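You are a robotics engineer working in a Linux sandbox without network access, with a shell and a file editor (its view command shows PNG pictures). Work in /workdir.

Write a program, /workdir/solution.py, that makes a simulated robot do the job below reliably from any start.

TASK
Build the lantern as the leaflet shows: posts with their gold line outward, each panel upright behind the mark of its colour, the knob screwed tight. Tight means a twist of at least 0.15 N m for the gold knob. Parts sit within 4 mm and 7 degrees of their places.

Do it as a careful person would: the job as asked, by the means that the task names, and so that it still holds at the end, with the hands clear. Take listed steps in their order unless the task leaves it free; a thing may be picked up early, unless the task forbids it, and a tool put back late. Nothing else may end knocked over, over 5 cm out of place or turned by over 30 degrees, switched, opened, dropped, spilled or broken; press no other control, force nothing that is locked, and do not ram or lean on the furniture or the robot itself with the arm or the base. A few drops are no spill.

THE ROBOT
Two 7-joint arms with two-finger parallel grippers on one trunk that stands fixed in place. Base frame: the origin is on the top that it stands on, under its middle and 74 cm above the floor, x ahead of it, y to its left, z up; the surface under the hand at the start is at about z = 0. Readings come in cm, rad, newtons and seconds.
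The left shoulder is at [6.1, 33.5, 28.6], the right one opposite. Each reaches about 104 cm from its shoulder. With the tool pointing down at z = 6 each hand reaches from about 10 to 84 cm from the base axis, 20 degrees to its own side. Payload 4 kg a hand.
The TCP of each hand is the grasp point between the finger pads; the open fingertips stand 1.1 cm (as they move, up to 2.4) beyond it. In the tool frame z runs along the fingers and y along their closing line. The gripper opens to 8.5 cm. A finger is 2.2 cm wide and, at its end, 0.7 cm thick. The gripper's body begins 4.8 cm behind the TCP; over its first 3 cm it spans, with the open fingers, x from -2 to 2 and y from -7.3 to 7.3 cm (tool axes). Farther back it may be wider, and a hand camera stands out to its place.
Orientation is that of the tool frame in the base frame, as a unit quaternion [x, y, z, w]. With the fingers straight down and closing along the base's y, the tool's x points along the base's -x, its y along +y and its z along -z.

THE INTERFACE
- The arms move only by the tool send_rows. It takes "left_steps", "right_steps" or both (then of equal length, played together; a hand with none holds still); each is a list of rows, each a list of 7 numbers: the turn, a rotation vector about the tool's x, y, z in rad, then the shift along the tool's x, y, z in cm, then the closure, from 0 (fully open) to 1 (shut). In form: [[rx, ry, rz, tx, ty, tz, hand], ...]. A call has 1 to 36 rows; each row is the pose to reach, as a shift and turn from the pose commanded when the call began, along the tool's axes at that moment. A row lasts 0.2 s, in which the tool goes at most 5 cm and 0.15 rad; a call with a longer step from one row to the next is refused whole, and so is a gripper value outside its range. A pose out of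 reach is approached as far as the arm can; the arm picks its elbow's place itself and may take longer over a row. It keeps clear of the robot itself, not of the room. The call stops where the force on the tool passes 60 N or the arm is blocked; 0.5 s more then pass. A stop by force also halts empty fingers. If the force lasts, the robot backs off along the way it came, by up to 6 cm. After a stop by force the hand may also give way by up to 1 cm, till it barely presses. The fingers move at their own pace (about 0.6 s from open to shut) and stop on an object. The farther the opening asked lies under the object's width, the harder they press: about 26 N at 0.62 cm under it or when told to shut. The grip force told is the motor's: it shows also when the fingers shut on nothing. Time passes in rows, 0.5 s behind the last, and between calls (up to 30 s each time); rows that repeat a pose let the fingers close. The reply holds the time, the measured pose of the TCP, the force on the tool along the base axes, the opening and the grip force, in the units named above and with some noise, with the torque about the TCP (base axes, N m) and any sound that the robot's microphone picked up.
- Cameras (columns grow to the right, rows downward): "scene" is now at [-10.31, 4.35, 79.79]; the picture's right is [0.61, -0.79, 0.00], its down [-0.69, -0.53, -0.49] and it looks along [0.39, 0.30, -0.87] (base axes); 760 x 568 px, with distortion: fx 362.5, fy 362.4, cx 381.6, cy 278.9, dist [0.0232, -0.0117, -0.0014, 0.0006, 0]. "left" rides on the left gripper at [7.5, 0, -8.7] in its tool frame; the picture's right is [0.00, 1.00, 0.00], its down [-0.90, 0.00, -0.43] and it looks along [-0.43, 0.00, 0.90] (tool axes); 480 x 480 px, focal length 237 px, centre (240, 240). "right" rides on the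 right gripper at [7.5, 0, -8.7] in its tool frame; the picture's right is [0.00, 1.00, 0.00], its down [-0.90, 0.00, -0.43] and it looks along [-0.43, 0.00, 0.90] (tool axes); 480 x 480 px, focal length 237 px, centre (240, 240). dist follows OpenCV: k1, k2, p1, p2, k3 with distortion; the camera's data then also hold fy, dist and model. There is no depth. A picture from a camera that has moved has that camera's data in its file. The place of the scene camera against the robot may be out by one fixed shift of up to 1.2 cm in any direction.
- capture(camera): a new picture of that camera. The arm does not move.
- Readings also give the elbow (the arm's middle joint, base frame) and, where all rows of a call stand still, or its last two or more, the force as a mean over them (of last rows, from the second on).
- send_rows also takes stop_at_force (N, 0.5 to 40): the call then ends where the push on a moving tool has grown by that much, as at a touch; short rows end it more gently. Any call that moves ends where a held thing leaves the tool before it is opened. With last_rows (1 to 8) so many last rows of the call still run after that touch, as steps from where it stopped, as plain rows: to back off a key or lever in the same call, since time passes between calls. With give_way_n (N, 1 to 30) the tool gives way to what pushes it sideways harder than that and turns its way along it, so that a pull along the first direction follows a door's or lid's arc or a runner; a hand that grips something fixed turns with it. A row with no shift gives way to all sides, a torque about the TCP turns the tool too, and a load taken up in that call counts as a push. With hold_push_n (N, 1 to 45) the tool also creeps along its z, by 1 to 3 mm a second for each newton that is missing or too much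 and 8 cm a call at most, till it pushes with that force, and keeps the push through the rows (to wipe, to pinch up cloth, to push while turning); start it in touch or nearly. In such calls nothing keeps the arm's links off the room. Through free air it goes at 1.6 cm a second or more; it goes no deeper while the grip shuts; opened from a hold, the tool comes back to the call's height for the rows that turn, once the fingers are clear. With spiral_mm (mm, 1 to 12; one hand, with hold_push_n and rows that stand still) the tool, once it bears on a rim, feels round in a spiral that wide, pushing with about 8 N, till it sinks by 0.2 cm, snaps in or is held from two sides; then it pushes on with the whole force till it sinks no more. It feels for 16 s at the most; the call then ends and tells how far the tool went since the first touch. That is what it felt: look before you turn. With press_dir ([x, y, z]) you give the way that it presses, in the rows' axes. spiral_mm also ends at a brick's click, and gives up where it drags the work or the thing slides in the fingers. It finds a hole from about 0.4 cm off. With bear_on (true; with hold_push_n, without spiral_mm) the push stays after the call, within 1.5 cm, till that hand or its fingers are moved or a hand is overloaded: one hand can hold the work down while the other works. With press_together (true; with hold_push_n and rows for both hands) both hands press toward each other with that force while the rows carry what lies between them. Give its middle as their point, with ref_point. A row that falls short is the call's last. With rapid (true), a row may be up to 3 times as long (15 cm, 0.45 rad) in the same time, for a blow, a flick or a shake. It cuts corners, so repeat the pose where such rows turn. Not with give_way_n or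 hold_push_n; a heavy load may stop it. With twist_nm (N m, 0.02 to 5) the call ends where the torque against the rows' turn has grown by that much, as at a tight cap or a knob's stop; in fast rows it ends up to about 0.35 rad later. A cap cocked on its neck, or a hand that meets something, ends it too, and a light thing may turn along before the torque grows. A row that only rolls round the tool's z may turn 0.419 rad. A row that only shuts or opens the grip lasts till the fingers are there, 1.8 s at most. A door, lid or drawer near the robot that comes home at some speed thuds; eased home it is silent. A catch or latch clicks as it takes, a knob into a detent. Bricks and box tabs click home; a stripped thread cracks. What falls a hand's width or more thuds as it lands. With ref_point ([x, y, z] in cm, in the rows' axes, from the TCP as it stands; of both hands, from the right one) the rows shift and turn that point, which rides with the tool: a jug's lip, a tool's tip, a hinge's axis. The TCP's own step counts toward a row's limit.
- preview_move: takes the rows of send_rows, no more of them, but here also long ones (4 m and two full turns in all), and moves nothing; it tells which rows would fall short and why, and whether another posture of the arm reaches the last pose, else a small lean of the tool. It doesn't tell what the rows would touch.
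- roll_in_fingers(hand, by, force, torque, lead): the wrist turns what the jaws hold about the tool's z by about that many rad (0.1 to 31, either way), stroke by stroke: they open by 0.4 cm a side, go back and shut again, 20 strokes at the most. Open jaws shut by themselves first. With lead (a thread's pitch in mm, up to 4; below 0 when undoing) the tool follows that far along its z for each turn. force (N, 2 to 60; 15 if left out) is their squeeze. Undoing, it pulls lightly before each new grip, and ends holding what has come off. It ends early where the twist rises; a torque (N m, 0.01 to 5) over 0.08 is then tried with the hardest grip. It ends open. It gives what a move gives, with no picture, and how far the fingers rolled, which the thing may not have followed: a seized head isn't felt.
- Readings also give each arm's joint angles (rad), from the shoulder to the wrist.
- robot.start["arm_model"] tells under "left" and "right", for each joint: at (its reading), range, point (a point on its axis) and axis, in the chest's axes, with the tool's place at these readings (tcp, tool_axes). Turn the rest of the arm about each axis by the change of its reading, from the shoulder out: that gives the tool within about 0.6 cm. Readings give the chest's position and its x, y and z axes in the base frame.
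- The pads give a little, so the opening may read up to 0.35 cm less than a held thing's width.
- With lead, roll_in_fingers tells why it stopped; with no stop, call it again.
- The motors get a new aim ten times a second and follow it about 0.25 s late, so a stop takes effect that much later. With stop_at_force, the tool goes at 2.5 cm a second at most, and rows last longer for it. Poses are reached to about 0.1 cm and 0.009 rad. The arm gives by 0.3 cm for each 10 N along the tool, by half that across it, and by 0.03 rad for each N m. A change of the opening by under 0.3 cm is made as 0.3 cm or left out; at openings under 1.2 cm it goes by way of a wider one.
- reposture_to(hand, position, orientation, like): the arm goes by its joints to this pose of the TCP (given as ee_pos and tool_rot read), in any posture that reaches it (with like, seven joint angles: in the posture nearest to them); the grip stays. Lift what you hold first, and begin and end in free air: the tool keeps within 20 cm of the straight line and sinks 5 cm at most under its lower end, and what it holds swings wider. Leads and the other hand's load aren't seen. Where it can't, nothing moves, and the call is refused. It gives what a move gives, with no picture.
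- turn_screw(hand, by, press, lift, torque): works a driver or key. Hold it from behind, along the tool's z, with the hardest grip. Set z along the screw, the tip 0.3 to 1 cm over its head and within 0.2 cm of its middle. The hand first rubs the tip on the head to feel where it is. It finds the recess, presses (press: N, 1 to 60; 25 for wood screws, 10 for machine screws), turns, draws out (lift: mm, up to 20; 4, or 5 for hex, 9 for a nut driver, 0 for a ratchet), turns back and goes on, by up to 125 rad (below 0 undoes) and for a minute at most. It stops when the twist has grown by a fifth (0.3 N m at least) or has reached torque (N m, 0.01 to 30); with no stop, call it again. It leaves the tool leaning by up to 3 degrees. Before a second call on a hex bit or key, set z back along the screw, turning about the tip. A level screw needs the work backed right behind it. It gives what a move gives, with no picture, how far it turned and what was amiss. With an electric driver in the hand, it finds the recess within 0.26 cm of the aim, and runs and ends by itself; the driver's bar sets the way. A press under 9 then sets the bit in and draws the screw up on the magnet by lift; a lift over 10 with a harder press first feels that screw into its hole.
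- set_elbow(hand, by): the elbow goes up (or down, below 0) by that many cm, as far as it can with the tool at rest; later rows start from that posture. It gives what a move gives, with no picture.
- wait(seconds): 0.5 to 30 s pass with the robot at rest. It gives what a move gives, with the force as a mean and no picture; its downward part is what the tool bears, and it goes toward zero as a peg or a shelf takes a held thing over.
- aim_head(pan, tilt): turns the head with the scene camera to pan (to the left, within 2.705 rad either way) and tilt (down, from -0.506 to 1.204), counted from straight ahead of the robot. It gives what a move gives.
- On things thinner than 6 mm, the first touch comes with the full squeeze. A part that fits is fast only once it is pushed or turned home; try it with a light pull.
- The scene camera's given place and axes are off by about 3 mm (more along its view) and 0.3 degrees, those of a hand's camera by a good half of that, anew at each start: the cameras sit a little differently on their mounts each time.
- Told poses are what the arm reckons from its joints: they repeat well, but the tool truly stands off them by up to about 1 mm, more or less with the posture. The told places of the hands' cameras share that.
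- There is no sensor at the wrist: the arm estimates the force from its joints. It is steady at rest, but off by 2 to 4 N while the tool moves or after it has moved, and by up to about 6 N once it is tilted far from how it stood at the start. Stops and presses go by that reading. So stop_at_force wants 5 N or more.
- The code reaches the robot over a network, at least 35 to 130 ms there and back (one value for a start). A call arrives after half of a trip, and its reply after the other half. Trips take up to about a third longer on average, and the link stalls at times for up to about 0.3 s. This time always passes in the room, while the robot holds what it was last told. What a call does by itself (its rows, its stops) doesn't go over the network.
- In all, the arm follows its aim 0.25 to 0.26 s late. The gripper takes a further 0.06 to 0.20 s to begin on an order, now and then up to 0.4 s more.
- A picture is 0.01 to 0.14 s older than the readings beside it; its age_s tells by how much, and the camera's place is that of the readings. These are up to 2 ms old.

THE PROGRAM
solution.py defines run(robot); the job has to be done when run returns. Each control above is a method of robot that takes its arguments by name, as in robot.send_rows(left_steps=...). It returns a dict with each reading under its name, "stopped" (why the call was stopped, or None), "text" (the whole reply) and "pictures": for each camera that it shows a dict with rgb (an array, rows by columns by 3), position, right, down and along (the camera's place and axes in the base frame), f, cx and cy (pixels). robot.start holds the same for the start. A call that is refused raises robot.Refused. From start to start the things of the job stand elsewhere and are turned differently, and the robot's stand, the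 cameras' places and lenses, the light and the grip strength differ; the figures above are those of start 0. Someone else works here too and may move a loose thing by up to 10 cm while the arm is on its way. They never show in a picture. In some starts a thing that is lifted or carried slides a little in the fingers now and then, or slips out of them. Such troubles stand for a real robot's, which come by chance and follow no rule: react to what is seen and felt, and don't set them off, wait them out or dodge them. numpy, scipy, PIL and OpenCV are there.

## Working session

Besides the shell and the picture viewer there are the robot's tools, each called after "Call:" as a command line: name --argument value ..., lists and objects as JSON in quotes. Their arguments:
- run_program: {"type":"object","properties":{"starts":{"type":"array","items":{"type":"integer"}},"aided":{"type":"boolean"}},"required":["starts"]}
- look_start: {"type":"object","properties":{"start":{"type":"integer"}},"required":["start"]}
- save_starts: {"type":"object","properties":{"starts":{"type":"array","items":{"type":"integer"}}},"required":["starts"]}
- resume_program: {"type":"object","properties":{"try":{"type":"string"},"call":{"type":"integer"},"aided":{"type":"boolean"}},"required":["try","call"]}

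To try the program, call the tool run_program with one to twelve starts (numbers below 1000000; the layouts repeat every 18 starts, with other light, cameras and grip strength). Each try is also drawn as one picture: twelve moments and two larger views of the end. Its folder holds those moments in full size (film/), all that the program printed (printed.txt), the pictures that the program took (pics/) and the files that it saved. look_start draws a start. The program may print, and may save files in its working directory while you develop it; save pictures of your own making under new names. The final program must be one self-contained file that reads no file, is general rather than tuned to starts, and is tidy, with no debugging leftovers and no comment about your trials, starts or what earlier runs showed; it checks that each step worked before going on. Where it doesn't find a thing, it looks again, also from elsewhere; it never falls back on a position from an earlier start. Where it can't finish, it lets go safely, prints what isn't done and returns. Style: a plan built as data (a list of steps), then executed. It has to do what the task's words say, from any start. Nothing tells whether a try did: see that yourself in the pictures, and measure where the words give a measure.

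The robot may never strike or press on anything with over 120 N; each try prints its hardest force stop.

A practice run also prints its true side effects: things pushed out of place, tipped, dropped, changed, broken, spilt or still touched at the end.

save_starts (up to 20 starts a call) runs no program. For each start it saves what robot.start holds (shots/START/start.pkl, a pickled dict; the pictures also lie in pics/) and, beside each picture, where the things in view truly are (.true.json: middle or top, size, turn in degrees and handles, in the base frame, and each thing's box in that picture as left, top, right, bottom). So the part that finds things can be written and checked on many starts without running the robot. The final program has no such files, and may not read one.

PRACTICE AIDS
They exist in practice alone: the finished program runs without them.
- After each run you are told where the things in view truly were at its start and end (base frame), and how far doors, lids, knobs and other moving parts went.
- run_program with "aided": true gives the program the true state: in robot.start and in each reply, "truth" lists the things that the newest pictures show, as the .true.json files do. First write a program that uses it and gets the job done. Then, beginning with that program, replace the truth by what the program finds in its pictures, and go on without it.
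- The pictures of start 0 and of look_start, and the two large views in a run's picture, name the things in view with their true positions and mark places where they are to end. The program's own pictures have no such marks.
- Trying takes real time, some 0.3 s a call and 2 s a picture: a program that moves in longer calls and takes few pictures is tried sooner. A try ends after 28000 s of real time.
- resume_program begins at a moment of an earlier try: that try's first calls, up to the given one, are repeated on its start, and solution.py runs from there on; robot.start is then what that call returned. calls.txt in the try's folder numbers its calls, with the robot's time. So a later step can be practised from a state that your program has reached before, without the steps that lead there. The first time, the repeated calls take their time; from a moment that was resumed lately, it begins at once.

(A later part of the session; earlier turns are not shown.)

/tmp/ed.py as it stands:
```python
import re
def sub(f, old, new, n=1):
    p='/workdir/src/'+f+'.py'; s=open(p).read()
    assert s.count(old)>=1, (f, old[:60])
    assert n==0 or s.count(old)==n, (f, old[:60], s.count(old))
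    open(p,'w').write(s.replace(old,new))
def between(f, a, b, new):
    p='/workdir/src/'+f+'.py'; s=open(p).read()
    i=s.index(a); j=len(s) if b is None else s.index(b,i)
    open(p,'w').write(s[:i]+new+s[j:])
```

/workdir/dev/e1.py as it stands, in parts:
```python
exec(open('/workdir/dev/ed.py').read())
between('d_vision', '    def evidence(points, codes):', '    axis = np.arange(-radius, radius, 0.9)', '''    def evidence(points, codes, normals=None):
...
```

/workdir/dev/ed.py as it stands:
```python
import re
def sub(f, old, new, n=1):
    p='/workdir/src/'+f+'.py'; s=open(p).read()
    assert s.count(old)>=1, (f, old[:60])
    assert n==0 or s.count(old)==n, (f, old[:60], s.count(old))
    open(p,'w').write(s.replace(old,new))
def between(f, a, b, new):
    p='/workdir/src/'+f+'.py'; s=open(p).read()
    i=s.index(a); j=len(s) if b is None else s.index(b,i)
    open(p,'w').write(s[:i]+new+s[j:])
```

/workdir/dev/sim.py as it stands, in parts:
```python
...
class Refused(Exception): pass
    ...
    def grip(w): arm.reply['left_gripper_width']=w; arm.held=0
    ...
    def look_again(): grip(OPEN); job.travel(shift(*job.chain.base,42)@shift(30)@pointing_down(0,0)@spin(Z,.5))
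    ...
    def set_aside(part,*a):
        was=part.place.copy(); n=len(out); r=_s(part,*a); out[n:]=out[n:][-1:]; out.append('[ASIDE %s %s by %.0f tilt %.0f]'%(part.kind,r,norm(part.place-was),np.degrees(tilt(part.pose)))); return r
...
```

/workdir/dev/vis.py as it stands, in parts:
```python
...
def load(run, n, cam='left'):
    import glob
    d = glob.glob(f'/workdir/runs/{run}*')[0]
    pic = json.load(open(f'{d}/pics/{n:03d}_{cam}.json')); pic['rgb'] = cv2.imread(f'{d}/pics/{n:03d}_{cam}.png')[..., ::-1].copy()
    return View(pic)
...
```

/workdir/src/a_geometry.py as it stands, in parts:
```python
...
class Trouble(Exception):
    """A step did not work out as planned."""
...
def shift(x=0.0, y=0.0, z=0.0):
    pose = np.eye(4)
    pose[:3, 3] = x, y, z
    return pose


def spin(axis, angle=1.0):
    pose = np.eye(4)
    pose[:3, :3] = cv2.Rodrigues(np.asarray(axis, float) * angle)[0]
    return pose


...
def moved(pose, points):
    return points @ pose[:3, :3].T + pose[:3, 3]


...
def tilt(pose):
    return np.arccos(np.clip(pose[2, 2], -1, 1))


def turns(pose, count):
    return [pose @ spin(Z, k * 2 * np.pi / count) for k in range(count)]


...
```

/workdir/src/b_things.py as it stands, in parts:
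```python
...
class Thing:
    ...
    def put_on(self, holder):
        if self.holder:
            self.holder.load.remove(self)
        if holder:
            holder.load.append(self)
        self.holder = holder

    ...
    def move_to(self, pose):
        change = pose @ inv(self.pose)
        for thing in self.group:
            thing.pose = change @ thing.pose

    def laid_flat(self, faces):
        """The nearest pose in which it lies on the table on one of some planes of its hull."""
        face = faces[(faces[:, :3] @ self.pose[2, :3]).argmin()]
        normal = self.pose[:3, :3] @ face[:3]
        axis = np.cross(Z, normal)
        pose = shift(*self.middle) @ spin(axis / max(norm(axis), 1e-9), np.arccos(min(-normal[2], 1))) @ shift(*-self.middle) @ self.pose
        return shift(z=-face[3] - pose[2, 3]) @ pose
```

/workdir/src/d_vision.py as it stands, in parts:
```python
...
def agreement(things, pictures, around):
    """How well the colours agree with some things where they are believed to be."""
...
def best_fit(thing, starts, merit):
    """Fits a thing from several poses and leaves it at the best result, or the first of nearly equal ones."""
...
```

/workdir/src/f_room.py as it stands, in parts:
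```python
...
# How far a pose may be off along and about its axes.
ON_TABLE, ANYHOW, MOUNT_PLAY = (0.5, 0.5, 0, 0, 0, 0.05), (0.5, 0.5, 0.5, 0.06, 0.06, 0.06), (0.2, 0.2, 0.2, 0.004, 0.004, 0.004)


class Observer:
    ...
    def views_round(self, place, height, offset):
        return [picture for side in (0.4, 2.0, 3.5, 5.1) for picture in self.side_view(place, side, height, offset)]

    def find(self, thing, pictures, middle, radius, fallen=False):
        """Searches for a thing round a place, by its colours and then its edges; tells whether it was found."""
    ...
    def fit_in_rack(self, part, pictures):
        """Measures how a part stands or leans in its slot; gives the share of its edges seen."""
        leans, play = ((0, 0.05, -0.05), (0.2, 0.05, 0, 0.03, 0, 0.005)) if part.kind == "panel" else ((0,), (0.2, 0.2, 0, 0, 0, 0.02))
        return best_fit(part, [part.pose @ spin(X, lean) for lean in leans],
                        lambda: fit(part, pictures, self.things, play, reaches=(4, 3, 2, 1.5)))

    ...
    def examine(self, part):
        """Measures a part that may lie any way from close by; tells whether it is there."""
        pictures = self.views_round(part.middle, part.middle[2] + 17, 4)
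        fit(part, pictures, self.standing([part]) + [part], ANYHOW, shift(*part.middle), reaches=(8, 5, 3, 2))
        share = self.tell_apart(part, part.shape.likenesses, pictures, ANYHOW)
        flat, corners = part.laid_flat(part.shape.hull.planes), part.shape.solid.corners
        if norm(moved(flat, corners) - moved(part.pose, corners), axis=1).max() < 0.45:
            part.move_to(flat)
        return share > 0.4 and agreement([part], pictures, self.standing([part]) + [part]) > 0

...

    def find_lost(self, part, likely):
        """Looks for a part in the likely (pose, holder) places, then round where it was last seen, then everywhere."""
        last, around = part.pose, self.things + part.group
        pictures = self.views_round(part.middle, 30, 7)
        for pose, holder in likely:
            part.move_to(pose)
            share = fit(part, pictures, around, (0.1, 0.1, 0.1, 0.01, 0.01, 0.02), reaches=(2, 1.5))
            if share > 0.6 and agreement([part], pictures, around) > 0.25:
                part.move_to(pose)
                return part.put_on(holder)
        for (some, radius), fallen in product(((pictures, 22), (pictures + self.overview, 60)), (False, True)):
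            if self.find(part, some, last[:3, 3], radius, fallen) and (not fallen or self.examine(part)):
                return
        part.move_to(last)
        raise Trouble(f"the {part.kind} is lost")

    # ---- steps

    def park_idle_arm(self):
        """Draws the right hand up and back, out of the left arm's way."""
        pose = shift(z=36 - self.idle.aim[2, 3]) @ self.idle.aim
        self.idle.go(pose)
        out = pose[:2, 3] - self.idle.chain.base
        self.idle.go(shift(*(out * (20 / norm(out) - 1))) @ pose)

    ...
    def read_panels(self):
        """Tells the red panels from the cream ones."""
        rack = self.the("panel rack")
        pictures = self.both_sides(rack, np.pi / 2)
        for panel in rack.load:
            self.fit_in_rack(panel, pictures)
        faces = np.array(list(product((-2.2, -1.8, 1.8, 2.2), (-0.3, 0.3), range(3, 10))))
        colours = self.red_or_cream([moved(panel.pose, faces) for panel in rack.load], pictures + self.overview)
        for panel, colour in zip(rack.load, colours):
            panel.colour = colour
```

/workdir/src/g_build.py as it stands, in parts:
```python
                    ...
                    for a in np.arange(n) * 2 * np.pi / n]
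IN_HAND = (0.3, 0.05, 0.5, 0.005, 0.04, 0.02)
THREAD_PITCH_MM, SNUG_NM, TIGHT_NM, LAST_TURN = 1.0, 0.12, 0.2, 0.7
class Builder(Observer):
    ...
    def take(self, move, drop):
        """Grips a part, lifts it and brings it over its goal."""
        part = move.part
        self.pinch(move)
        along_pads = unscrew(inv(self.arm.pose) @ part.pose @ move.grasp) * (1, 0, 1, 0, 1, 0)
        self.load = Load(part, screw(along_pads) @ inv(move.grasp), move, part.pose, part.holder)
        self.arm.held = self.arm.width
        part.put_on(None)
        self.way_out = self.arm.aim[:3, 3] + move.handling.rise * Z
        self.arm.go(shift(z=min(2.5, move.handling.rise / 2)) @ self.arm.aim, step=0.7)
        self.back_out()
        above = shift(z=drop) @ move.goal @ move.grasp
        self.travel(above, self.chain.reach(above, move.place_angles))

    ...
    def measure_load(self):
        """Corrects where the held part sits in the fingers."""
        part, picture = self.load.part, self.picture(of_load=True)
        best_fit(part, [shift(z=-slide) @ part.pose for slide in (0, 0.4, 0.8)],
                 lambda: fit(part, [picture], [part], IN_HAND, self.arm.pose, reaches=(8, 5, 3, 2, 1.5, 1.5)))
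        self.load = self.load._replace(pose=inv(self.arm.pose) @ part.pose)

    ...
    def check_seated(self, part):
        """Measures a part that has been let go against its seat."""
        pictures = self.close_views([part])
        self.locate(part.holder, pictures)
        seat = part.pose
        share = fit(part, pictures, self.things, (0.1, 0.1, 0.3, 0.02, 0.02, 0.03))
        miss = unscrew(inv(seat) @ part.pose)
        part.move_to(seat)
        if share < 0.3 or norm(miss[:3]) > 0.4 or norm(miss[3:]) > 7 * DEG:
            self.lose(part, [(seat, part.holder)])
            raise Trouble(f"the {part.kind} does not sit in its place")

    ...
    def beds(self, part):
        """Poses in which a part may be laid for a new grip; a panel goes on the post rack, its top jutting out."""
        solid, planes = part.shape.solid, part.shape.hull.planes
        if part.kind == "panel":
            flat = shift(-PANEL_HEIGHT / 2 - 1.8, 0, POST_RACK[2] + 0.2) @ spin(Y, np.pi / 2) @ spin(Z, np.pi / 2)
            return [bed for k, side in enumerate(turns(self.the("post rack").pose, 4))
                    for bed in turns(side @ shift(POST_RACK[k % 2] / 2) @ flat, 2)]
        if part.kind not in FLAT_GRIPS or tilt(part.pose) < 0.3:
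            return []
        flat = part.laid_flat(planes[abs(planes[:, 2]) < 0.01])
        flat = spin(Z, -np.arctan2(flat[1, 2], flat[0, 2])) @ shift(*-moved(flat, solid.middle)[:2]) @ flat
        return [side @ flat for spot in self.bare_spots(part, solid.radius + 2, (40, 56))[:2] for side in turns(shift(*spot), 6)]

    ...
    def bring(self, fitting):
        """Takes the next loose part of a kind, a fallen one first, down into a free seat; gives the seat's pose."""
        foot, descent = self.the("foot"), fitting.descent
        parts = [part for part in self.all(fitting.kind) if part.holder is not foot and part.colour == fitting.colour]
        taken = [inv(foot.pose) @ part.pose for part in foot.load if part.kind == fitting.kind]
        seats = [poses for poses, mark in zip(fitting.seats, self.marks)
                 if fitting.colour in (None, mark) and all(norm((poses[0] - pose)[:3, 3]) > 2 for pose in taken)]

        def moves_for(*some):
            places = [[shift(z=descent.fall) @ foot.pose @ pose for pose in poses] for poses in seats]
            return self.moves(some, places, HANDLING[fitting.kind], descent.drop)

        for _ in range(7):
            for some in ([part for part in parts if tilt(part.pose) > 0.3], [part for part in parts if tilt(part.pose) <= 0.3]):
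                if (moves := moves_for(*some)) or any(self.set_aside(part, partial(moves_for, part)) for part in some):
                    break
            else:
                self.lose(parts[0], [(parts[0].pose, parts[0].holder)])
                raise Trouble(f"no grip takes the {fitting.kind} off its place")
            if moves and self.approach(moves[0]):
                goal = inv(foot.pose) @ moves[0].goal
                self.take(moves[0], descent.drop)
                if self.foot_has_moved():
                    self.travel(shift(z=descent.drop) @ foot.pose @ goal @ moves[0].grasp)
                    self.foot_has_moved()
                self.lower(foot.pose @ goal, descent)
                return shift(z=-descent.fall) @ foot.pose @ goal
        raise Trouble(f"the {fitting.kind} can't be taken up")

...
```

```bash
cd /workdir; cat src/z_dev.py dev/patch.py dev/sim.py dev/sim2.py dev/env.py; ls runs
```

```text
# ======== dev logging
import pickle, traceback, time
np.set_printoptions(precision=3, suppress=True, linewidth=200)
_log = open('log.txt', 'w'); _pics = []; _truth = {}; _J = []
def log(*a): print(*a, file=_log, flush=True)
def _f(v, n=2): return '[' + ' '.join(('%.' + str(n) + 'f') % x for x in v) + ']'
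_call = Arm.call; _n = [0]; _verbose = [False]
def call(self, control, aim, **kw):
    t0 = time.time()
    try:
        return _call(self, control, aim, **kw)
    finally:
        r = self.reply; _n[0] += 1
        extra = [l for l in r['text'].split('\n') if not l.startswith(('left', 'right', 'chest', 'head', 'time'))]
        extra = ['TOUCH' if 'changed by as much' in e else e for e in extra]
        if _verbose[0] or extra:
            log('   #%d' % _n[0], control[:4], 't%.0f' % r['time_s'], _f(self.pose[:3, 3]), 'e', _f((self.pose - aim)[:3, 3]) if aim is not None else '', 'F', _f(self.reading('wrist_force'), 0), 'w', self.width, *extra)
Arm.call = call
Job = Builder
_picture = Job.picture
def picture(self, *a, **k):
    cap = self.robot.capture; got = {}
    class R:
        def capture(s, **kw):
            got.update(cap(**kw)); return got
    real, self.robot = self.robot, R()
    try: p = _picture(self, *a, **k)
    finally: self.robot = real
    _n[0] += 1
    d = dict(got['pictures']['left']); d['rgb'] = cv2.imencode('.png', d['rgb'])[1]
    p.index = len(_pics); p.truth = got.get('truth') or []
    _pics.append(dict(data=d, tool=self.arm.pose, width=self.arm.opening, truth=p.truth, mount=self.mount.copy(), call=_n[0],
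        things=[(t.kind, t.pose, self.things.index(t.holder) if t.holder else -1, t.colour) for t in self.things], load=self.load and self.things.index(self.load.part)))
    return p
Job.picture = picture
def _err(thing, pictures):
    c = [t for p in pictures[-1:] for t in p.truth if t['name'].endswith(thing.kind)]
    if not c: return ''
    mid = moved(thing.pose, thing.shape.solid.middle)
    t = min(c, key=lambda t: norm(mid - t['centre']))
    rep = np.degrees(thing.shape.repeat) or 1e-9
    return 'T %s yaw %.1f tilt %s/%.0f' % (_f(t['centre'] - mid), (t['yaw'] - np.degrees(heading(thing.pose)) + rep / 2) % rep - rep / 2, t['tilt'], np.degrees(tilt(thing.pose)))
_fit = fit; _quiet = [False]
def fit(thing, pictures, *a, **kw):
    before = thing.pose
    share = _fit(thing, pictures, *a, **kw); _last[:] = [pictures]
    d = unscrew(inv(before) @ thing.pose)
    if not _quiet[0]: log('  fit', thing.kind, [p.index for p in pictures][-2:], 's%.2f' % share, 'd', _f(d[:3]), _f(d[3:] * 1000, 0), 'z %.2f' % thing.place[2], _err(thing, pictures))
    return share
_best = best_fit; _last = []
def best_fit(thing, starts, merit):
    before = thing.pose; M = []; _quiet[0] = True
    try: r = _best(thing, starts, lambda: M.append(merit()) or M[-1])
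    finally: _quiet[0] = False
    d = unscrew(inv(before) @ thing.pose)
    log('  best', thing.kind, [p.index for p in _last[0]][-2:], _f(sorted(M)[::-1][:3]), 'd', _f(d[:3]), _f(d[3:] * 1000, 0), 'z %.2f' % thing.place[2], _err(thing, _last[0]))
    return r
_fallen = search_fallen
def search_fallen(*a):
    r = _fallen(*a); log('  fallen', a[0].kind, *['%.2f %s %.0f' % (x[0], _f(x[1][:3, 3], 1), np.degrees(tilt(x[1]))) for x in r[:1]]); return r
_agreement = agreement
def agreement(*a):
    r = _agreement(*a)
    if r < 0.3: log('  agree', a[0][0].kind, '%.2f' % r)
    return r
_search = search
def search(*a):
    r = _search(*a); log('  search', a[0].kind, *['%.2f %s' % (x[0], _f(x[1][:3, 3], 1)) for x in r[:1]]); return r
_choose = choose_moves
def choose_moves(*a, **kw):
    t0 = time.process_time(); r = _choose(*a, **kw)
    if r: log(' moves', a[0][0].kind, ['%.1f@%d' % (m.cost, round(np.degrees(np.arcsin(-m.grasp[2, 0])))) for m in r], 'q', *[_f(q) for m in r[:1] for q in (m.pick_angles, m.place_angles)], '%.1fs' % (time.process_time() - t0))
    return r
def _wrap(name, verbose=False):
    f = getattr(Job, name)
    def g(self, *a, **kw):
        log(name.upper(), '#%d' % _n[0], *[x if isinstance(x, str) else x.kind for x in a if isinstance(x, (str, Thing, Fitting))]); _J[:] = [self]
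        old, _verbose[0] = _verbose[0], verbose
        try: return f(self, *a, **kw)
        except Trouble as e:
            log('  TROUBLE', name, e); raise
        finally: _verbose[0] = old
    setattr(Job, name, g)
for _name in DEV_WRAP: _wrap(_name.rstrip('!'), _name.endswith('!'))
PLAN = [s._replace(action=getattr(Job, s.action.__name__)) for s in PLAN]
_run = run
def run(robot):
    t0 = time.time()
    try: _run(robot)
    except Exception:
        log(traceback.format_exc()); print(traceback.format_exc()[-400:])
    log('END mount', _J and _J[0].mount, 'cpu %.0f wall %.0f' % (time.process_time(), time.time() - t0))
    pickle.dump(_pics, open('pics.pkl', 'wb'))

DEV_WRAP = ['survey', 'read_foot', 'read_posts', 'read_panels', 'set_aside', 'assemble', 'lower', 'check_seated', 'screw_knob', 'turn_home!', 'recover', 'find_lost', 'examine', 'put_back', 'give_up']
# kinematic dry run of the plan on surveyed layouts
exec(open('/workdir/dev/env.py').read())
class Refused(Exception): pass
def surveyed(run):
    D=load_run(run); n=int(run.split('start')[1]); job=fake_job(n%18); job.overview=P=[pic_of(D,i,job.mount) for i in range(7)]
    i=next((i for i,d in enumerate(D) if i>16 and any(c for *_,c in d['things'])),None)
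    if i is not None:
        job.things=things_of(D,i)
    else:
        for kind in KINDS:
            thing=Thing(kind,np.eye(4)); content,slots=CONTENTS.get(kind,(None,[]))
            for slot in slots: Thing(content,slot,thing)
            if job.find(thing,P,job.chain.base+(35,10),68): job.things+=thing.group
        for k,p in enumerate(job.all('panel')): p.colour='red' if k<3 else 'cream'
    job.marks=['red','cream']*3
    return job
def dry(job, verbose=False):
    arm=job.arm; arm.reply=dict(arm.reply); st=dict(swings=0,loaded=0,high=0)
    def setq(q,pose):
        arm.reply['left_joint angles']=q; arm.reply['left_ee_pos']=pose[:3,3]; arm.reply['left_tool_rot']=Rotation.from_matrix(pose[:3,:3]).as_quat(); arm.aim=pose
    def rows(poses,**o):
        for p in poses:
            q=job.chain.exact(p,arm.angles)
            if norm(unscrew(inv(p)@job.chain.forward(q)[0]))>0.3 or (abs(q)>job.chain.high).any(): raise Trouble('sim: short %s'%q)
            setq(q,p)
            if o.get('stop_at_force')==7 and job.load and (p@job.load.pose)[2,3]<job.load.move.goal[2,3]: return True
        return False
    def swing(q,pose=None):
        setq(q,job.chain.forward(q)[0] if pose is None else pose); st['swings']+=1
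        if job.load: st['loaded']+=1; st['high']=max(st['high'],moved(arm.pose@job.load.pose,job.load.part.shape.solid.corners)[:,2].min())
    def grip(w): arm.reply['left_gripper_width']=w; arm.held=0
    arm.rows,arm.swing,arm.grip=rows,swing,grip
    job.pinch=lambda move: grip(move.handling.width)
    for n in ('look_at','locate','close_views','check_seated','measure_load'): setattr(job,n,lambda *a,**k:None)
    job.examine=lambda p: True
    def look_again(): grip(OPEN); job.travel(shift(*job.chain.base,42)@shift(30)@pointing_down(0,0)@spin(Z,.5))
    job.look_again=look_again
    class P:
        free=None; maps=np.ones((1,1,1))
        def cells(s,pts,f):
            z=np.zeros(pts.shape[:-1],int); l=job.the('leaflet'); loc=moved(inv(l.pose),pts)
            ok=sum(p.cells(pts,p.free)[2]&(p.maps[p.cells(pts,p.free)[:2]+(0,)]>.5) for p in ov)>0
            for t in start: ok|=norm(pts[...,:2]-t[:2],axis=-1)<t[2]
            return z,z,ok
    ov=job.overview; start=[(*t.place[:2],t.shape.solid.radius+2) for t in job.things if t.kind in('lamp','crown','roof','knob')]; job.overview=[P()]
    job.roll=lambda *a: True; job.turn_home=lambda m: grip(4.6)
    out=[]; _m=job.moves
    def moves(*a):
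        r=_m(*a)
        if r: out.append('%s%.0f@%d'%(r[0].part.kind[:2],r[0].cost,round(np.degrees(np.arcsin(-r[0].grasp[2,0])))))
        return r
    job.moves=moves; _s=job.set_aside
    def set_aside(part,*a):
        was=part.place.copy(); n=len(out); r=_s(part,*a); out[n:]=out[n:][-1:]; out.append('[ASIDE %s %s by %.0f tilt %.0f]'%(part.kind,r,norm(part.place-was),np.degrees(tilt(part.pose)))); return r
    job.set_aside=set_aside
    rows([shift(z=k)@arm.aim for k in range(8)])
    return out,st
def play(job,out,first='put the lamp'):
    k=next(i for i,s in enumerate(PLAN) if s.name.startswith(first))
    for step in PLAN[k:]:
        for attempt in range(3):
            try:
                if attempt: job.recover()
                getattr(job,step.action.__name__)(*step.arguments); job.variety=0; break
            except Trouble as e: out.append('<<%s: %s>>'%(step.name,e))
        else: return
if __name__=='__main__':
  for run in sys.argv[1:]:
    job=surveyed(run); t0=time.time(); out,st=dry(job); play(job,out)
    print(run,'r=%.0f'%norm(job.the('foot').place[:2]-job.chain.base),'%.0fs'%(time.time()-t0),st['swings'],st['loaded'],'%.0f'%st['high'],' '.join(out),flush=True)
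# kinematic dry run of recoveries: a part lies on the table near its home
import sys; a=sys.argv; sys.argv=a[:1]
exec(open('/workdir/dev/sim.py').read())
kind=a[1]; rng=np.random.default_rng(1)
for run in a[2:]:
  for rep in range(3):
    job=surveyed(run); out,st=dry(job); foot=job.the('foot')
    if kind in('panel','knob'):
        for p,c in zip(job.all('post'),CORNERS): p.move_to(foot.pose@c@shift(z=.6)); p.put_on(foot)
    if kind!='lamp': job.the('lamp').move_to(foot.pose@shift(z=2)); job.the('lamp').put_on(foot)
    if kind=='knob':
        for p,c in zip(job.all('panel'),RED_PANEL.seats): p.move_to(foot.pose@c[0]); p.put_on(foot)
        for k,z in (('crown',CROWN_SEAT),('roof',ROOF_SEAT)): job.the(k).move_to(foot.pose@shift(z=z)); job.the(k).put_on(foot)
    part=job.all(kind)[rng.integers(len(job.all(kind)))]; home=part.place.copy(); part.put_on(None); sp=job.space(part)
    for _ in range(500):
        part.move_to(shift(*(home[:2]+rng.normal(size=2)*7),5)@spin(Z,rng.random()*6.3)@spin(X,np.pi/2)@spin(Z,rng.random()*6.3*(kind!='panel')))
        pl=part.shape.hull.planes; part.move_to(part.laid_flat(pl[abs(pl[:,2])<.01]))
        pts=moved(part.pose,part.shape.skin)*(1,1,0)
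        if cKDTree(sp.points[:,:2]).query(pts[:,:2])[0].min()>1 and all(job.overview[0].cells(pts[None],None)[2][0]): break
    t0=time.time(); gap=cKDTree(sp.points[:,:2]).query(pts[:,:2])[0].min()
    try:
        for _ in range(3):
            if tilt(part.pose)<.3 or not job.set_aside(part): break
    except Trouble as e: out.append(str(e))
    print(run[-3:],'r %.0f gap %.1f %.0fs'%(norm(pts.mean(0)[:2]-job.chain.base),gap,time.time()-t0),*out,flush=True)
import pickle, glob, json, time, sys
for f in ['a_geometry','b_things','c_arm','d_vision','e_plan','f_room','g_build']: exec(compile(open(f'/workdir/src/{f}.py').read(), f, 'exec'))
np.set_printoptions(precision=3, suppress=True, linewidth=170)
def tool_of(r, side='left'):
    T = shift(*r[side+'_ee_pos']); T[:3,:3] = Rotation.from_quat(r[side+'_tool_rot']).as_matrix(); return T
def survey(run):
    V = pickle.load(open(glob.glob(f'/workdir/runs/{run}/views.pkl')[0],'rb')); mount = np.zeros(6)
    truth = {}
    for p, r, t in V:
        for x in t or []: truth[(x['name'], tuple(x['centre']))] = x
    return [Picture(p, tool_of(r), r['left_gripper_width'], mount) for p, r, t in V], list(truth.values())
def true_thing(t):
    kind = t['name'].split()[-1]
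    P = shift(t['centre'][0], t['centre'][1], t['foot_top_z'][0]) @ spin(Z, t['yaw']*DEG)
    if kind == 'post': P = P @ shift(0.16)
    if kind == 'knob' and t['tilt'] > 45: P = P @ shift(0, 1.65, 1.33) @ spin(X, np.pi/2)
    th = Thing(kind, P); th.colour = t['name'].split()[0]; return th
def overlay(pic, things, around=None, sc=2, crop=None):
    im = cv2.resize(np.clip(pic.rgb,0,255).astype(np.uint8), None, fx=sc, fy=sc, interpolation=cv2.INTER_CUBIC)
    if things:
        pt, n, px, f = find_edges(pic, things, around or things, 1.5)
        for a, b, ok in zip(pic.pixels(pt), px, f):
            cv2.circle(im, tuple(((a+.5)*sc).astype(int)), 1, (0,255,0) if ok and norm(a-b)<.8 else (255,0,255), -1)
    if crop is not None:
        c, h = ((pic.pixels(crop[0])+.5)*sc).astype(int), int(crop[1]*sc)
        im = np.pad(im, ((h,h),(h,h),(0,0))); c = np.clip(c, 0, 480*sc); im = im[c[1]:c[1]+2*h, c[0]:c[0]+2*h]
    return im
def save(name, ims, cols):
    h = max(i.shape[0] for i in ims); w = max(i.shape[1] for i in ims); rows = (len(ims) + cols - 1) // cols
    M = np.zeros((rows * h, cols * w, 3), np.uint8)
    for k, i in enumerate(ims): M[k // cols * h:k // cols * h + i.shape[0], k % cols * w:k % cols * w + i.shape[1]] = i
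    cv2.imwrite('/workdir/dev/'+name, M[..., ::-1])
def load_run(run):
    D = pickle.load(open(f'/workdir/runs/{run}/pics.pkl', 'rb'))
    return D
def pic_of(D, i, mount=None):
    d = D[i]; data = dict(d['data']); data['rgb'] = cv2.imdecode(data['rgb'], 1)
    p = Picture(data, d['tool'], d['width'], d['mount'].copy() if mount is None else mount); p.truth = d['truth']; p.index = i
    return p
def things_of(D, i):
    T = [Thing(k, P) for k, P, h, c in D[i]['things']]
    for t, (k, P, h, c) in zip(T, D[i]['things']):
        t.colour = c
        if h >= 0: t.put_on(T[h])
    return T
class Fake:
    def __init__(s, n): s.start = pickle.load(open(f'/workdir/shots/{n}/start.pkl', 'rb'))
def fake_job(n):
    job = Builder(Fake(n)); idle = job.idle
    pose = shift(z=36 - idle.aim[2, 3]) @ idle.aim; out = pose[:2, 3] - idle.chain.base
    pose = shift(*(out * (20 / norm(out) - 1))) @ pose
    q = idle.angles
    for t in np.linspace(0, 1, 10): q = idle.chain.exact(shift(*(pose[:3,3]-idle.aim[:3,3])*t) @ idle.aim, q)
    idle.reply = dict(idle.reply); idle.reply['right_joint angles'] = q; idle.reply['right_ee_pos'] = pose[:3, 3]
    return job
def topview(things, marks=(), sc=5):
    im = np.full((120*sc, 120*sc, 3), 255, np.uint8); px = lambda p: (np.c_[105 - p[:,1], 105 - p[:,0]] * sc).astype(np.int32)
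    col = dict(any=(90,90,90), red=(220,30,30), brown=(100,60,40), tan=(220,180,120), white=(200,200,200), gold=(230,190,0))
    for r in (25, 62, 84): cv2.circle(im, tuple(px(np.array([[6,33]]))[0]), r*sc, (180,180,255))
    cv2.circle(im, tuple(px(np.array([[6,33]]))[0]), 5*sc, (0,0,255))
    for t in things:
        for pc in t.shape.solid.pieces: cv2.fillConvexPoly(im, cv2.convexHull(px(moved(t.pose, pc.corners))), col[pc.colour])
    for k, m in enumerate(marks): cv2.putText(im, str(k), tuple(px(np.array([m]))[0]), 0, 0.5, (0,120,0), 2)
    return im
002_start1
003_start0
004_start0
005_start12
006_start12
007_start1
007_start12
007_start2
007_start3
007_start4
007_start6
009_start0
009_start7
010_start0
010_start1
010_start2
010_start3
010_start4
010_start5
010_start6
010_start7
010_start8
011_start2
011_start3
012_start3
013_start3
014_start3
015_start3
016_start3
017_start3
018_start3
019_start3
020_start0
020_start12
020_start7
020_start9
021_start1
021_start10
021_start11
021_start13
021_start14
021_start15
021_start16
021_start2
021_start4
021_start5
021_start6
021_start8
022_start18
022_start21
022_start23
022_start25
022_start29
022_start35
023_start29
024_start29
```

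```bash
cd /workdir; cp -r src dev/src_ctx6; cat > /tmp/e.py <<'EOF'
exec(open('/workdir/dev/ed.py').read())
between('f_room', '    def find_lost(self, part, likely):', '    # ---- steps', '''    def find_lost(self, part, likely):
        """Looks for a part in the likely (pose, holder) places, then round where it was last seen, then everywhere."""
        last, around = part.pose, self.things + part.group
        pictures = self.views_round(part.middle, 30, 7)

        def merit():
            share = fit(part, pictures, around, NEARLY, shift(*part.middle), reaches=(3, 2, 1.5), members=[part])
            return share * (agreement([part], pictures, around) > 0.2)

        leans = [np.eye(4)] + [spin(axis, lean) for axis in (X, Y) for lean in (0.1, -0.1, 0.2, -0.2) if part.kind in ("post", "panel")]
        searches = product(((pictures, 22), (pictures + self.overview, 60)), (False, True))
        if not (best_fit(part, [pose @ lean for lean in leans for pose, _ in likely], merit) > 0.5
                or any(self.find(part, some, last[:3, 3], radius, fallen) and (not fallen or self.examine(part))
                       for (some, radius), fallen in searches)):
            part.move_to(last)
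            raise Trouble(f"the {part.kind} is lost")
        for pose, holder in likely:
            if holder and part.distance_from(pose) < 0.45:
                part.move_to(pose)
                part.put_on(holder)

''')
sub('f_room', '''ON_TABLE, ANYHOW, MOUNT_PLAY = (0.5, 0.5, 0, 0, 0, 0.05), (0.5, 0.5, 0.5, 0.06, 0.06, 0.06), (0.2, 0.2, 0.2, 0.004, 0.004, 0.004)
''', '''ON_TABLE, NEARLY, ANYHOW = (0.5, 0.5, 0, 0, 0, 0.05), (0.15, 0.15, 0.15, 0.02, 0.02, 0.03), (0.5, 0.5, 0.5, 0.06, 0.06, 0.06)
MOUNT_PLAY = (0.2, 0.2, 0.2, 0.004, 0.004, 0.004)
''')
sub('f_room', '''        flat, corners = part.laid_flat(part.shape.hull.planes), part.shape.solid.corners
        if norm(moved(flat, corners) - moved(part.pose, corners), axis=1).max() < 0.45:
''', '''        flat = part.laid_flat(part.shape.hull.planes)
        if part.distance_from(flat) < 0.45:
''')
sub('b_things', '''    def laid_flat(self, faces):''', '''    def distance_from(self, pose):
        """How far its corners are at the most from any of those that it would have in another pose."""
        corners = self.shape.solid.corners
        return cKDTree(moved(pose, corners)).query(moved(self.pose, corners))[0].max()

    def laid_flat(self, faces):''')
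sub('g_build', '''        self.way_out = self.arm.aim[:3, 3] + move.handling.rise * Z
        self.arm.go(shift(z=min(2.5, move.handling.rise / 2)) @ self.arm.aim, step=0.7)
''', '''        self.way_out = self.arm.aim[:3, 3] + move.handling.rise * Z
        up = part.pose[:3, 2] if tilt(part.pose) < LEANING else Z
        self.arm.go(shift(*up * min(2.5, move.handling.rise / 2)) @ self.arm.aim, step=0.7)
''')
sub('g_build', '''IN_HAND = (''', '''LEANING = 0.3
IN_HAND = (''')
sub('g_build', "tilt(part.pose) < 0.3:", "tilt(part.pose) < LEANING:")
sub('g_build', '''            for some in ([part for part in parts if tilt(part.pose) > 0.3], [part for part in parts if tilt(part.pose) <= 0.3]):
''', '''            fallen = [part for part in parts if tilt(part.pose) > LEANING]
            for some in (fallen, [part for part in parts if part not in fallen]):
''')
sub('g_build', '''            rack = self.the("panel rack")
            return [turns(rack.pose @ slot, 2) for slot in PANEL_SLOTS
                    if all(norm((rack.pose @ slot)[:3, 3] - panel.place) > 1 for panel in rack.load)]
''', '''            slots = [self.the("panel rack").pose @ slot for slot in PANEL_SLOTS]
            return [turns(slot, 2) for slot in slots if all(norm(slot[:3, 3] - panel.place) > 2 for panel in self.all("panel"))]
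''')
sub('g_build', "reaches=(8, 5, 3, 2, 1.5, 1.5)))", "reaches=(4, 3, 2, 1.5)))")
sub('g_build', '''        if share < 0.3 or norm(miss[:3]) > 0.4 or norm(miss[3:]) > 7 * DEG:
''', '''        if share < 0.33 or agreement([part], pictures, self.things) < 0.1 or norm(miss[:3]) > 0.4 or norm(miss[3:]) > 7 * DEG:
''')
EOF
python /tmp/e.py; cat dev/t21.py; grep -h "best\|fit" runs/022_start23/log.txt | sed -n 1,5p; grep -h -A3 "CHECK_SEATED" runs/022_start23/log.txt | head -60
```

```text
exec(open('/workdir/dev/env.py').read())
def tru(part,p):
    c=[t for t in p.truth if t['name'].endswith(part.kind)]; return min(c,key=lambda t:norm(part.middle-t['centre']))
def err(part,p):
    t=tru(part,p); return np.r_[(t['centre']-part.middle)@part.pose[:3,:3],t['tilt'],np.degrees(tilt(part.pose))]
S=[]
for f in sorted(glob.glob('/workdir/runs/022_*')):
    D=load_run(f.split('/')[-1]); calls=[int(l.split('#')[1]) for l in open(f+'/log.txt') if l.startswith('LOWER')]
    for i,d in enumerate(D):
        if d['load'] is None or d['call']-1 not in calls: continue
        T=things_of(D,i); part=T[d['load']]
        if part.kind!='panel': continue
        j=i
        while D[j]['load'] is not None: j-=1
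        js=[k for k in range(j-2,j+1) if D[j]['call']-D[k]['call']<=5 and D[k]['width']<8 and D[k]['load'] is None]
        T0=things_of(D,j); p0=T0[d['load']]; P=[pic_of(D,k) for k in js]
        if not p0.holder: continue
        fit(p0.holder,P,T0,ON_TABLE,shift(*p0.holder.middle),members=[p0.holder]); slot=p0.pose
        S.append((f[-2:],i,T0,p0,slot,P,part,part.pose,pic_of(D,i),d['tool']))
if __name__=='__main__':
  ims=[]
  for n,i,T0,p0,slot,P,part,P0,p,tool in S:
    M=[]
    s=best_fit(p0,[slot@spin(X,a) for a in (0,.05,-.05)],lambda:fit(p0,P,T0,(0.2,0.05,0,0.03,0,0.005),reaches=(4,3,2,1.5)))
    d=unscrew(inv(slot)@p0.pose); e0=err(p0,P[-1])
    part.move_to(P0@screw(d*(0,1,1,1,0,0))); e1=err(part,p); Q=part.pose
    s2=fit(part,[p],[part],IN_HAND,tool,reaches=(4,3,2,1.5)); e2=err(part,p)
    print(n,i,'%.2f'%s,e0.round(2),'| prior',e1[:4].round(2),'| %.2f'%s2,e2.round(2),unscrew(inv(Q)@part.pose)[:3].round(2), 'eye',moved(inv(part.pose),p.pose[:3,3])[1:].round(0))
    ims.append(overlay(p,[part],sc=2,crop=(part.middle,100)))
  save('o.png',ims[:16],4)
  fit leaflet [5, 6] s0.62 d [-0.09 0.37 0.00] [0 0 -0] z 0.00 
  fit leaflet [5, 6] s0.62 d [-0.28 -1.66 0.00] [0 0 5] z 0.00 
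  fit leaflet [5, 6] s0.46 d [-0.38 -0.81 0.00] [0 0 -23] z 0.00 
  fit leaflet [5, 6] s0.46 d [-0.72 -1.28 0.00] [0 0 -92] z 0.00 
  fit leaflet [5, 6] s0.41 d [-1.27 0.33 0.00] [0 0 -44] z 0.00 
CHECK_SEATED #66 lamp
  fit foot [22, 23] s0.73 d [0.02 -0.00 0.00] [0 0 -1] z 0.00 T [-0.12 -0.04 0.05] yaw 0.2 tilt 0/0
  fit lamp [22, 23] s0.90 d [-0.01 -0.01 0.08] [-8 -2 2] z 2.08 T [-0.02 -0.03 -0.08] yaw -0.0 tilt 0/0
ASSEMBLE #70 post
--
CHECK_SEATED #95 post
  fit foot [31, 32] s0.84 d [0.01 -0.01 0.00] [0 0 4] z 0.00 T [-0.13 -0.04 0.05] yaw -0.0 tilt 0/0
  fit post [31, 32] s0.85 d [0.07 -0.00 0.14] [1 1 0] z 0.74 T [0.00 -0.10 -0.14] yaw -0.0 tilt 0/0
ASSEMBLE #102 post
--
CHECK_SEATED #127 post
  fit foot [40, 41] s0.81 d [-0.06 -0.01 0.00] [0 0 -3] z 0.00 T [-0.08 -0.01 0.05] yaw 0.2 tilt 0/0
  fit post [40, 41] s0.72 d [0.07 -0.03 0.13] [-1 -2 -10] z 0.73 T [0.01 -0.10 -0.13] yaw 1.8 tilt 0/0
ASSEMBLE #134 post
--
CHECK_SEATED #159 post
  fit foot [49, 50] s0.82 d [-0.01 0.04 0.00] [0 0 -2] z 0.00 T [-0.06 -0.04 0.05] yaw 0.3 tilt 0/0
  fit post [49, 50] s0.72 d [0.06 0.00 0.12] [2 -4 -2] z 0.72 T [-0.01 -0.11 -0.12] yaw 0.4 tilt 0/0
ASSEMBLE #166 post
--
CHECK_SEATED #192 post
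  fit foot [58, 59] s0.78 d [0.03 -0.02 0.00] [0 0 -1] z 0.00 T [-0.10 -0.03 0.05] yaw 0.3 tilt 0/0
  fit post [58, 59] s0.81 d [0.02 0.01 0.12] [1 -2 12] z 0.72 T [-0.08 -0.02 -0.12] yaw -1.4 tilt 0/0
ASSEMBLE #199 post
--
CHECK_SEATED #225 post
  fit foot [67, 68] s0.77 d [0.04 0.01 0.00] [0 0 5] z 0.00 T [-0.12 -0.06 0.05] yaw 0.0 tilt 0/0
  fit post [67, 68] s0.73 d [0.02 -0.02 0.17] [3 1 -12] z 0.77 T [-0.07 -0.09 -0.17] yaw -0.3 tilt 0/0
ASSEMBLE #232 post
--
CHECK_SEATED #324 post
  fit foot [91, 92] s0.72 d [-0.02 -0.01 0.00] [0 0 0] z 0.00 T [-0.11 -0.04 0.05] yaw 0.0 tilt 0/0
  fit post [91, 92] s0.74 d [0.10 -0.01 0.17] [8 -4 3] z 0.77 T [-0.09 -0.01 -0.17] yaw 1.8 tilt 0/1
ASSEMBLE #328 panel
--
CHECK_SEATED #351 panel
  fit foot [98, 99] s0.77 d [-0.01 0.00 0.00] [0 0 -4] z 0.00 T [-0.10 -0.04 0.05] yaw 0.2 tilt 0/0
  fit panel [98, 99] s0.85 d [0.01 0.04 -0.15] [10 10 13] z 1.85 T [-0.12 -0.06 0.15] yaw -0.6 tilt 0/1
ASSEMBLE #355 panel
--
CHECK_SEATED #378 panel
  fit foot [105, 106] s0.74 d [0.01 0.02 0.00] [0 0 -1] z 0.00 T [-0.10 -0.06 0.05] yaw 0.3 tilt 0/0
  fit panel [105, 106] s0.86 d [0.02 -0.04 0.03] [2 6 4] z 2.03 T [-0.06 -0.07 -0.03] yaw 0.0 tilt 0/0
ASSEMBLE #382 panel
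--
CHECK_SEATED #406 panel
  fit foot [112, 113] s0.75 d [-0.01 -0.00 0.00] [0 0 -0] z 0.00 T [-0.10 -0.06 0.05] yaw 0.3 tilt 0/0
  fit panel [112, 113] s0.76 d [-0.01 0.01 -0.11] [-6 -6 6] z 1.89 T [0.00 -0.02 0.11] yaw -0.1 tilt 0/0
ASSEMBLE #410 panel
--
CHECK_SEATED #436 panel
  fit foot [120, 121] s0.65 d [-0.07 -0.10 0.00] [0 0 7] z 0.00 T [-0.06 0.06 0.05] yaw -0.1 tilt 0/0
  fit panel [120, 121] s0.53 d [-0.01 -0.11 0.28] [-39 -4 -6] z 2.28 T [0.06 0.10 -0.27] yaw 0.2 tilt 0/2
ASSEMBLE #440 panel
--
CHECK_SEATED #461 panel
  fit foot [127, 128] s0.72 d [0.06 0.05 0.00] [0 0 -4] z 0.00 T [-0.10 -0.01 0.05] yaw 0.1 tilt 0/0
  fit panel [127, 128] s0.56 d [-0.00 0.02 0.38] [-35 -2 -5] z 2.38 T [0.17 -0.12 -0.38] yaw 0.4 tilt 0/2
ASSEMBLE #465 panel
--
```

```bash
cd /workdir; cat > /tmp/e.py <<'EOF'
exec(open('/workdir/dev/ed.py').read())
sub('f_room', '''        for pose, holder in likely:
            if holder and part.distance_from(pose) < 0.45:
''', '''        part.settle()
        for pose, holder in likely:
            if part.is_near(pose):
''')
sub('f_room', '''        flat = part.laid_flat(part.shape.hull.planes)
        if part.distance_from(flat) < 0.45:
            part.move_to(flat)
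''', '''        part.settle()
''')
sub('b_things', '''    def distance_from(self, pose):
        """How far its corners are at the most from any of those that it would have in another pose."""
        corners = self.shape.solid.corners
        return cKDTree(moved(pose, corners)).query(moved(self.pose, corners))[0].max()
''', '''    def is_near(self, pose):
        """Whether it fills much the same room as it would in another pose."""
        corners = self.shape.solid.corners
        return cKDTree(moved(pose, corners)).query(moved(self.pose, corners))[0].max() < 0.45
''')
s=open('/workdir/src/b_things.py').read()
s+='''
    def settle(self):
        """Takes it to rest flat on the table if it nearly does."""
        if self.is_near(flat := self.laid_flat(self.shape.hull.planes)):
            self.move_to(flat)
'''
open('/workdir/src/b_things.py','w').write(s)
s=open('/workdir/dev/sim.py').read()
s=s.replace("    job.examine=lambda p: True\n","    job.examine=lambda p: True; job.foot_has_moved=lambda: False; job.read_foot=lambda: None\n")
open('/workdir/dev/sim.py','w').write(s)
s=open('/workdir/dev/sim2.py').read()
s=s.replace("""    try:
        for _ in range(3):
            if tilt(part.pose)<.3 or not job.set_aside(part): break
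""","""    try:
        f={'post':POST,'panel':RED_PANEL._replace(colour=part.colour),'knob':KNOB,'lamp':LAMP}[kind]; job.bring(f); out.append('OK' if job.load.part is part else 'OTHER')
""")
open('/workdir/dev/sim2.py','w').write(s)
EOF
python /tmp/e.py; tail -22 src/b_things.py; (python dev/sim.py 022_start18 021_start1 021_start2 022_start21 021_start4 021_start5 021_start6 020_start7 021_start8 > /tmp/s1.txt 2>&1 &  python dev/sim.py 020_start9 021_start10 021_start11 020_start12 021_start13 021_start14 021_start15 021_start16 022_start35 > /tmp/s2.txt 2>&1; wait); cat /tmp/s1.txt /tmp/s2.txt | cut -c1-420
```

```text
    def move_to(self, pose):
        change = pose @ inv(self.pose)
        for thing in self.group:
            thing.pose = change @ thing.pose

    def is_near(self, pose):
        """Whether it fills much the same room as it would in another pose."""
        corners = self.shape.solid.corners
        return cKDTree(moved(pose, corners)).query(moved(self.pose, corners))[0].max() < 0.45

    def laid_flat(self, faces):
        """The nearest pose in which it lies on the table on one of some planes of its hull."""
        face = faces[(faces[:, :3] @ self.pose[2, :3]).argmin()]
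        normal = self.pose[:3, :3] @ face[:3]
        axis = np.cross(Z, normal)
        pose = shift(*self.middle) @ spin(axis / max(norm(axis), 1e-9), np.arccos(min(-normal[2], 1))) @ shift(*-self.middle) @ self.pose
        return shift(z=-face[3] - pose[2, 3]) @ pose

    def settle(self):
        """Takes it to rest flat on the table if it nearly does."""
        if self.is_near(flat := self.laid_flat(self.shape.hull.planes)):
            self.move_to(flat)
022_start18 r=28 42s 103 53 33 la7@40 fo2@15 [ASIDE foot True by 9 tilt 0] po3@18 po3@18 po4@18 po5@10 po5@-10 po6@25 pa9@40 pa11@40 pa11@55 [ASIDE panel True by 45 tilt 90] pa5@32 pa7@25 pa8@32 pa10@40 cr2@-12 ro3@12 kn6@45 [ASIDE knob True by 21 tilt 0] kn3@0
021_start1 r=45 25s 68 32 34 la5@40 po2@-18 po3@-10 po3@-18 po3@0 po3@-10 po4@-18 pa3@-25 pa3@-10 pa4@-18 pa5@25 pa7@32 pa8@32 cr2@0 ro2@12 kn9@45 [ASIDE knob True by 4 tilt 0] kn2@0
021_start2 r=50 24s 67 36 34 la4@40 po3@-18 po3@-18 po3@-10 po3@-18 po4@-18 po4@18 pa3@18 pa4@-18 pa5@25 pa5@32 pa6@-18 pa7@32 cr2@0 ro2@0 kn5@-45 [ASIDE knob True by 4 tilt 0] kn2@0
022_start21 r=48 24s 64 33 34 la4@40 po3@-18 po3@-10 po3@-18 po3@-18 po3@-18 po3@-10 pa2@10 pa3@18 pa4@10 pa5@-18 pa5@25 pa7@25 cr3@12 ro4@-24 kn2@0
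021_start4 r=48 23s 65 33 34 la4@40 po2@-18 po3@-18 po3@-18 po3@-10 po4@-18 po4@18 pa4@10 pa5@18 pa5@-18 pa7@25 pa7@32 pa9@40 cr2@0 ro2@12 kn2@0
Traceback (most recent call last):
  File "/workdir/dev/sim.py", line 69, in <module>
    job=surveyed(run); t0=time.time(); out,st=dry(job); play(job,out)
                                                        ~~~~^^^^^^^^^
  File "/workdir/dev/sim.py", line 64, in play
    getattr(job,step.action.__name__)(*step.arguments); job.variety=0; break
    ~~~~~~~~~~~~~~~~~~~~~~~~~~~~~~~~~^^^^^^^^^^^^^^^^^
  File "g_build", line 350, in screw_knob
  File "f_room", line 30, in the
    if job.load: st['loaded']+=1; st['high']=max(st['high'],moved(arm.pose@job.load.pose,job.load.part.shape.solid.corners)[:,2].min())
           ^^^^^^^^^^^^^^^^^
IndexError: list index out of range
020_start9 r=58 19s 66 35 40 la5@40 fo1@15 [ASIDE foot True by 12 tilt 0] po3@-18 po3@-18 po3@-18 po3@-10 po4@10 po4@-10 pa2@10 pa3@-10 pa3@10 pa2@10 pa3@18 pa5@-18 cr7@-46 ro3@0 kn2@0
021_start10 r=48 26s 73 40 34 la5@40 po2@-18 po3@-10 po3@-10 po3@-18 po3@0 po4@-18 pa4@18 pa5@25 pa7@25 pa6@18 pa8@32 pa10@40 cr2@12 ro2@12 kn8@45 [ASIDE knob True by 5 tilt 0] kn2@0
021_start11 r=55 34s 76 39 34 la6@40 po2@-18 po3@-18 po3@-18 po3@-10 po4@0 po4@-10 pa4@-10 pa5@25 pa5@10 pa7@-25 pa7@32 pa9@40 cr3@-24 ro2@12 kn1@90 [ASIDE knob True by 1 tilt 90] kn4@-45 [ASIDE knob True by 2 tilt 0] kn2@0
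020_start12 r=45 23s 68 36 34 la4@40 po3@-10 po3@-18 po3@18 po3@-18 po3@-10 po4@18 pa4@18 pa4@25 pa6@32 pa5@25 pa8@32 pa9@40 cr2@0 ro2@12 kn5@-45 [ASIDE knob True by 14 tilt 0] kn2@0
021_start13 r=47 26s 69 35 32 la5@40 po3@-10 po3@-18 po3@-18 po3@-18 po3@-10 po4@0 pa4@18 pa5@25 pa6@-18 pa7@32 pa8@40 pa3@65 [ASIDE panel True by 8 tilt 0] pa6@10 cr4@24 ro2@12 kn2@0
021_start14 r=47 18s 62 33 35 la4@40 po3@-18 po3@-18 po3@-18 po3@-10 po4@-18 po4@18 pa2@18 pa4@25 pa5@25 pa5@25 pa5@32 pa7@32 cr4@24 ro3@12 kn2@0
021_start15 r=53 19s 70 39 34 la5@40 po3@-18 po3@-10 po3@-18 po3@-18 po4@18 po4@-10 pa2@10 pa2@10 pa3@-10 pa2@-10 pa3@-10 pa3@-10 cr4@-24 ro3@12 kn2@0
021_start16 r=42 21s 65 32 34 la5@40 po4@-18 po4@-10 po4@-18 po4@-18 po4@-10 po5@-10 pa3@10 pa4@-18 pa5@25 pa6@18 pa6@25 pa8@40 cr3@12 ro2@-12 kn2@0
022_start35 r=53 29s 82 42 34 la5@40 po2@-18 po3@-18 po3@-18 po3@-10 po4@10 po4@-18 pa5@25 pa6@25 pa6@-18 pa6@32 pa8@40 pa3@65 [ASIDE panel True by 8 tilt 0] pa8@-25 cr2@-12 ro3@12 kn2@-90 [ASIDE knob True by 7 tilt 90] kn7@45 [ASIDE knob True by 2 tilt 0] kn2@0
```

```bash
cd /workdir; python - <<'EOF'
s=open('/workdir/dev/sim.py').read()
s=s.replace("    def look_again(): grip(OPEN);","    def look_again():\n        while job.lost:\n            p,l=job.lost.pop(); job.things+=p.group; p.put_on(l[0][1])\n        grip(OPEN);")
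open('/workdir/dev/sim.py','w').write(s)
EOF
(python dev/sim.py 021_start5 021_start6 > /tmp/s1.txt 2>&1 &  python dev/sim.py 020_start7 021_start8 > /tmp/s2.txt 2>&1; wait); cat /tmp/s1.txt /tmp/s2.txt | cut -c1-520; grep -v "^  fit\|^  best" runs/021_start5/log.txt | tail -22 | cut -c1-200
```

```text
021_start5 r=59 25s 65 34 40 la4@40 po3@-10 po3@-18 po3@-18 po3@-18 po4@-10 po5@0 pa3@-10 pa3@10 pa3@10 pa5@25 pa6@25 pa6@25 cr3@-12 ro3@12 kn10@-45 [ASIDE knob False by 0 tilt 90] <<screw the knob tight: no grip takes the knob off its place>> kn10@45 [ASIDE knob False by 0 tilt 90] <<screw the knob tight: no grip takes the knob off its place>> kn10@-45 [ASIDE knob False by 0 tilt 90] <<screw the knob tight: no grip takes the knob off its place>>
021_start6 r=50 21s 74 38 32 la5@40 po3@-18 po3@-18 po3@-10 po3@-18 po3@-18 po4@-10 pa4@25 pa4@18 pa5@18 pa7@32 pa8@-25 pa9@40 cr2@12 ro3@-12 kn5@-45 [ASIDE knob True by 9 tilt 0] kn2@0
020_start7 r=52 32s 71 37 34 la9@-24 [ASIDE lamp True by 28 tilt 0] la4@40 po3@-10 po3@-10 po3@-18 po3@-18 po3@-10 po4@-10 pa3@-10 pa3@10 pa3@-10 pa4@18 pa5@25 pa6@25 cr2@-12 ro3@12 kn2@0
021_start8 r=52 21s 65 35 32 la4@40 po2@-18 po3@0 po3@0 po3@-18 po3@-18 po3@-18 pa3@10 pa3@18 pa4@-10 pa6@18 pa6@25 pa7@32 cr3@-24 ro3@12 kn2@0
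SET_ASIDE #679 knob
 moves knob [] q 0.0s
  TROUBLE set_aside no grip takes the knob off its place
  TROUBLE screw_knob no grip takes the knob off its place
RECOVER #679
  agree foot 0.44
SCREW_KNOB #696 knob
 moves knob [] q 0.0s
SET_ASIDE #696 knob
 moves knob [] q 0.0s
  TROUBLE set_aside no grip takes the knob off its place
  TROUBLE screw_knob no grip takes the knob off its place
RECOVER #696
  agree foot 0.41
SCREW_KNOB #713 knob
 moves knob [] q 0.0s
SET_ASIDE #713 knob
 moves knob [] q 0.0s
  TROUBLE set_aside no grip takes the knob off its place
  TROUBLE screw_knob no grip takes the knob off its place
GIVE_UP #713
END mount [ 0.12  -0.11  -0.089  0.003  0.002  0.001] cpu 101 wall 776
```

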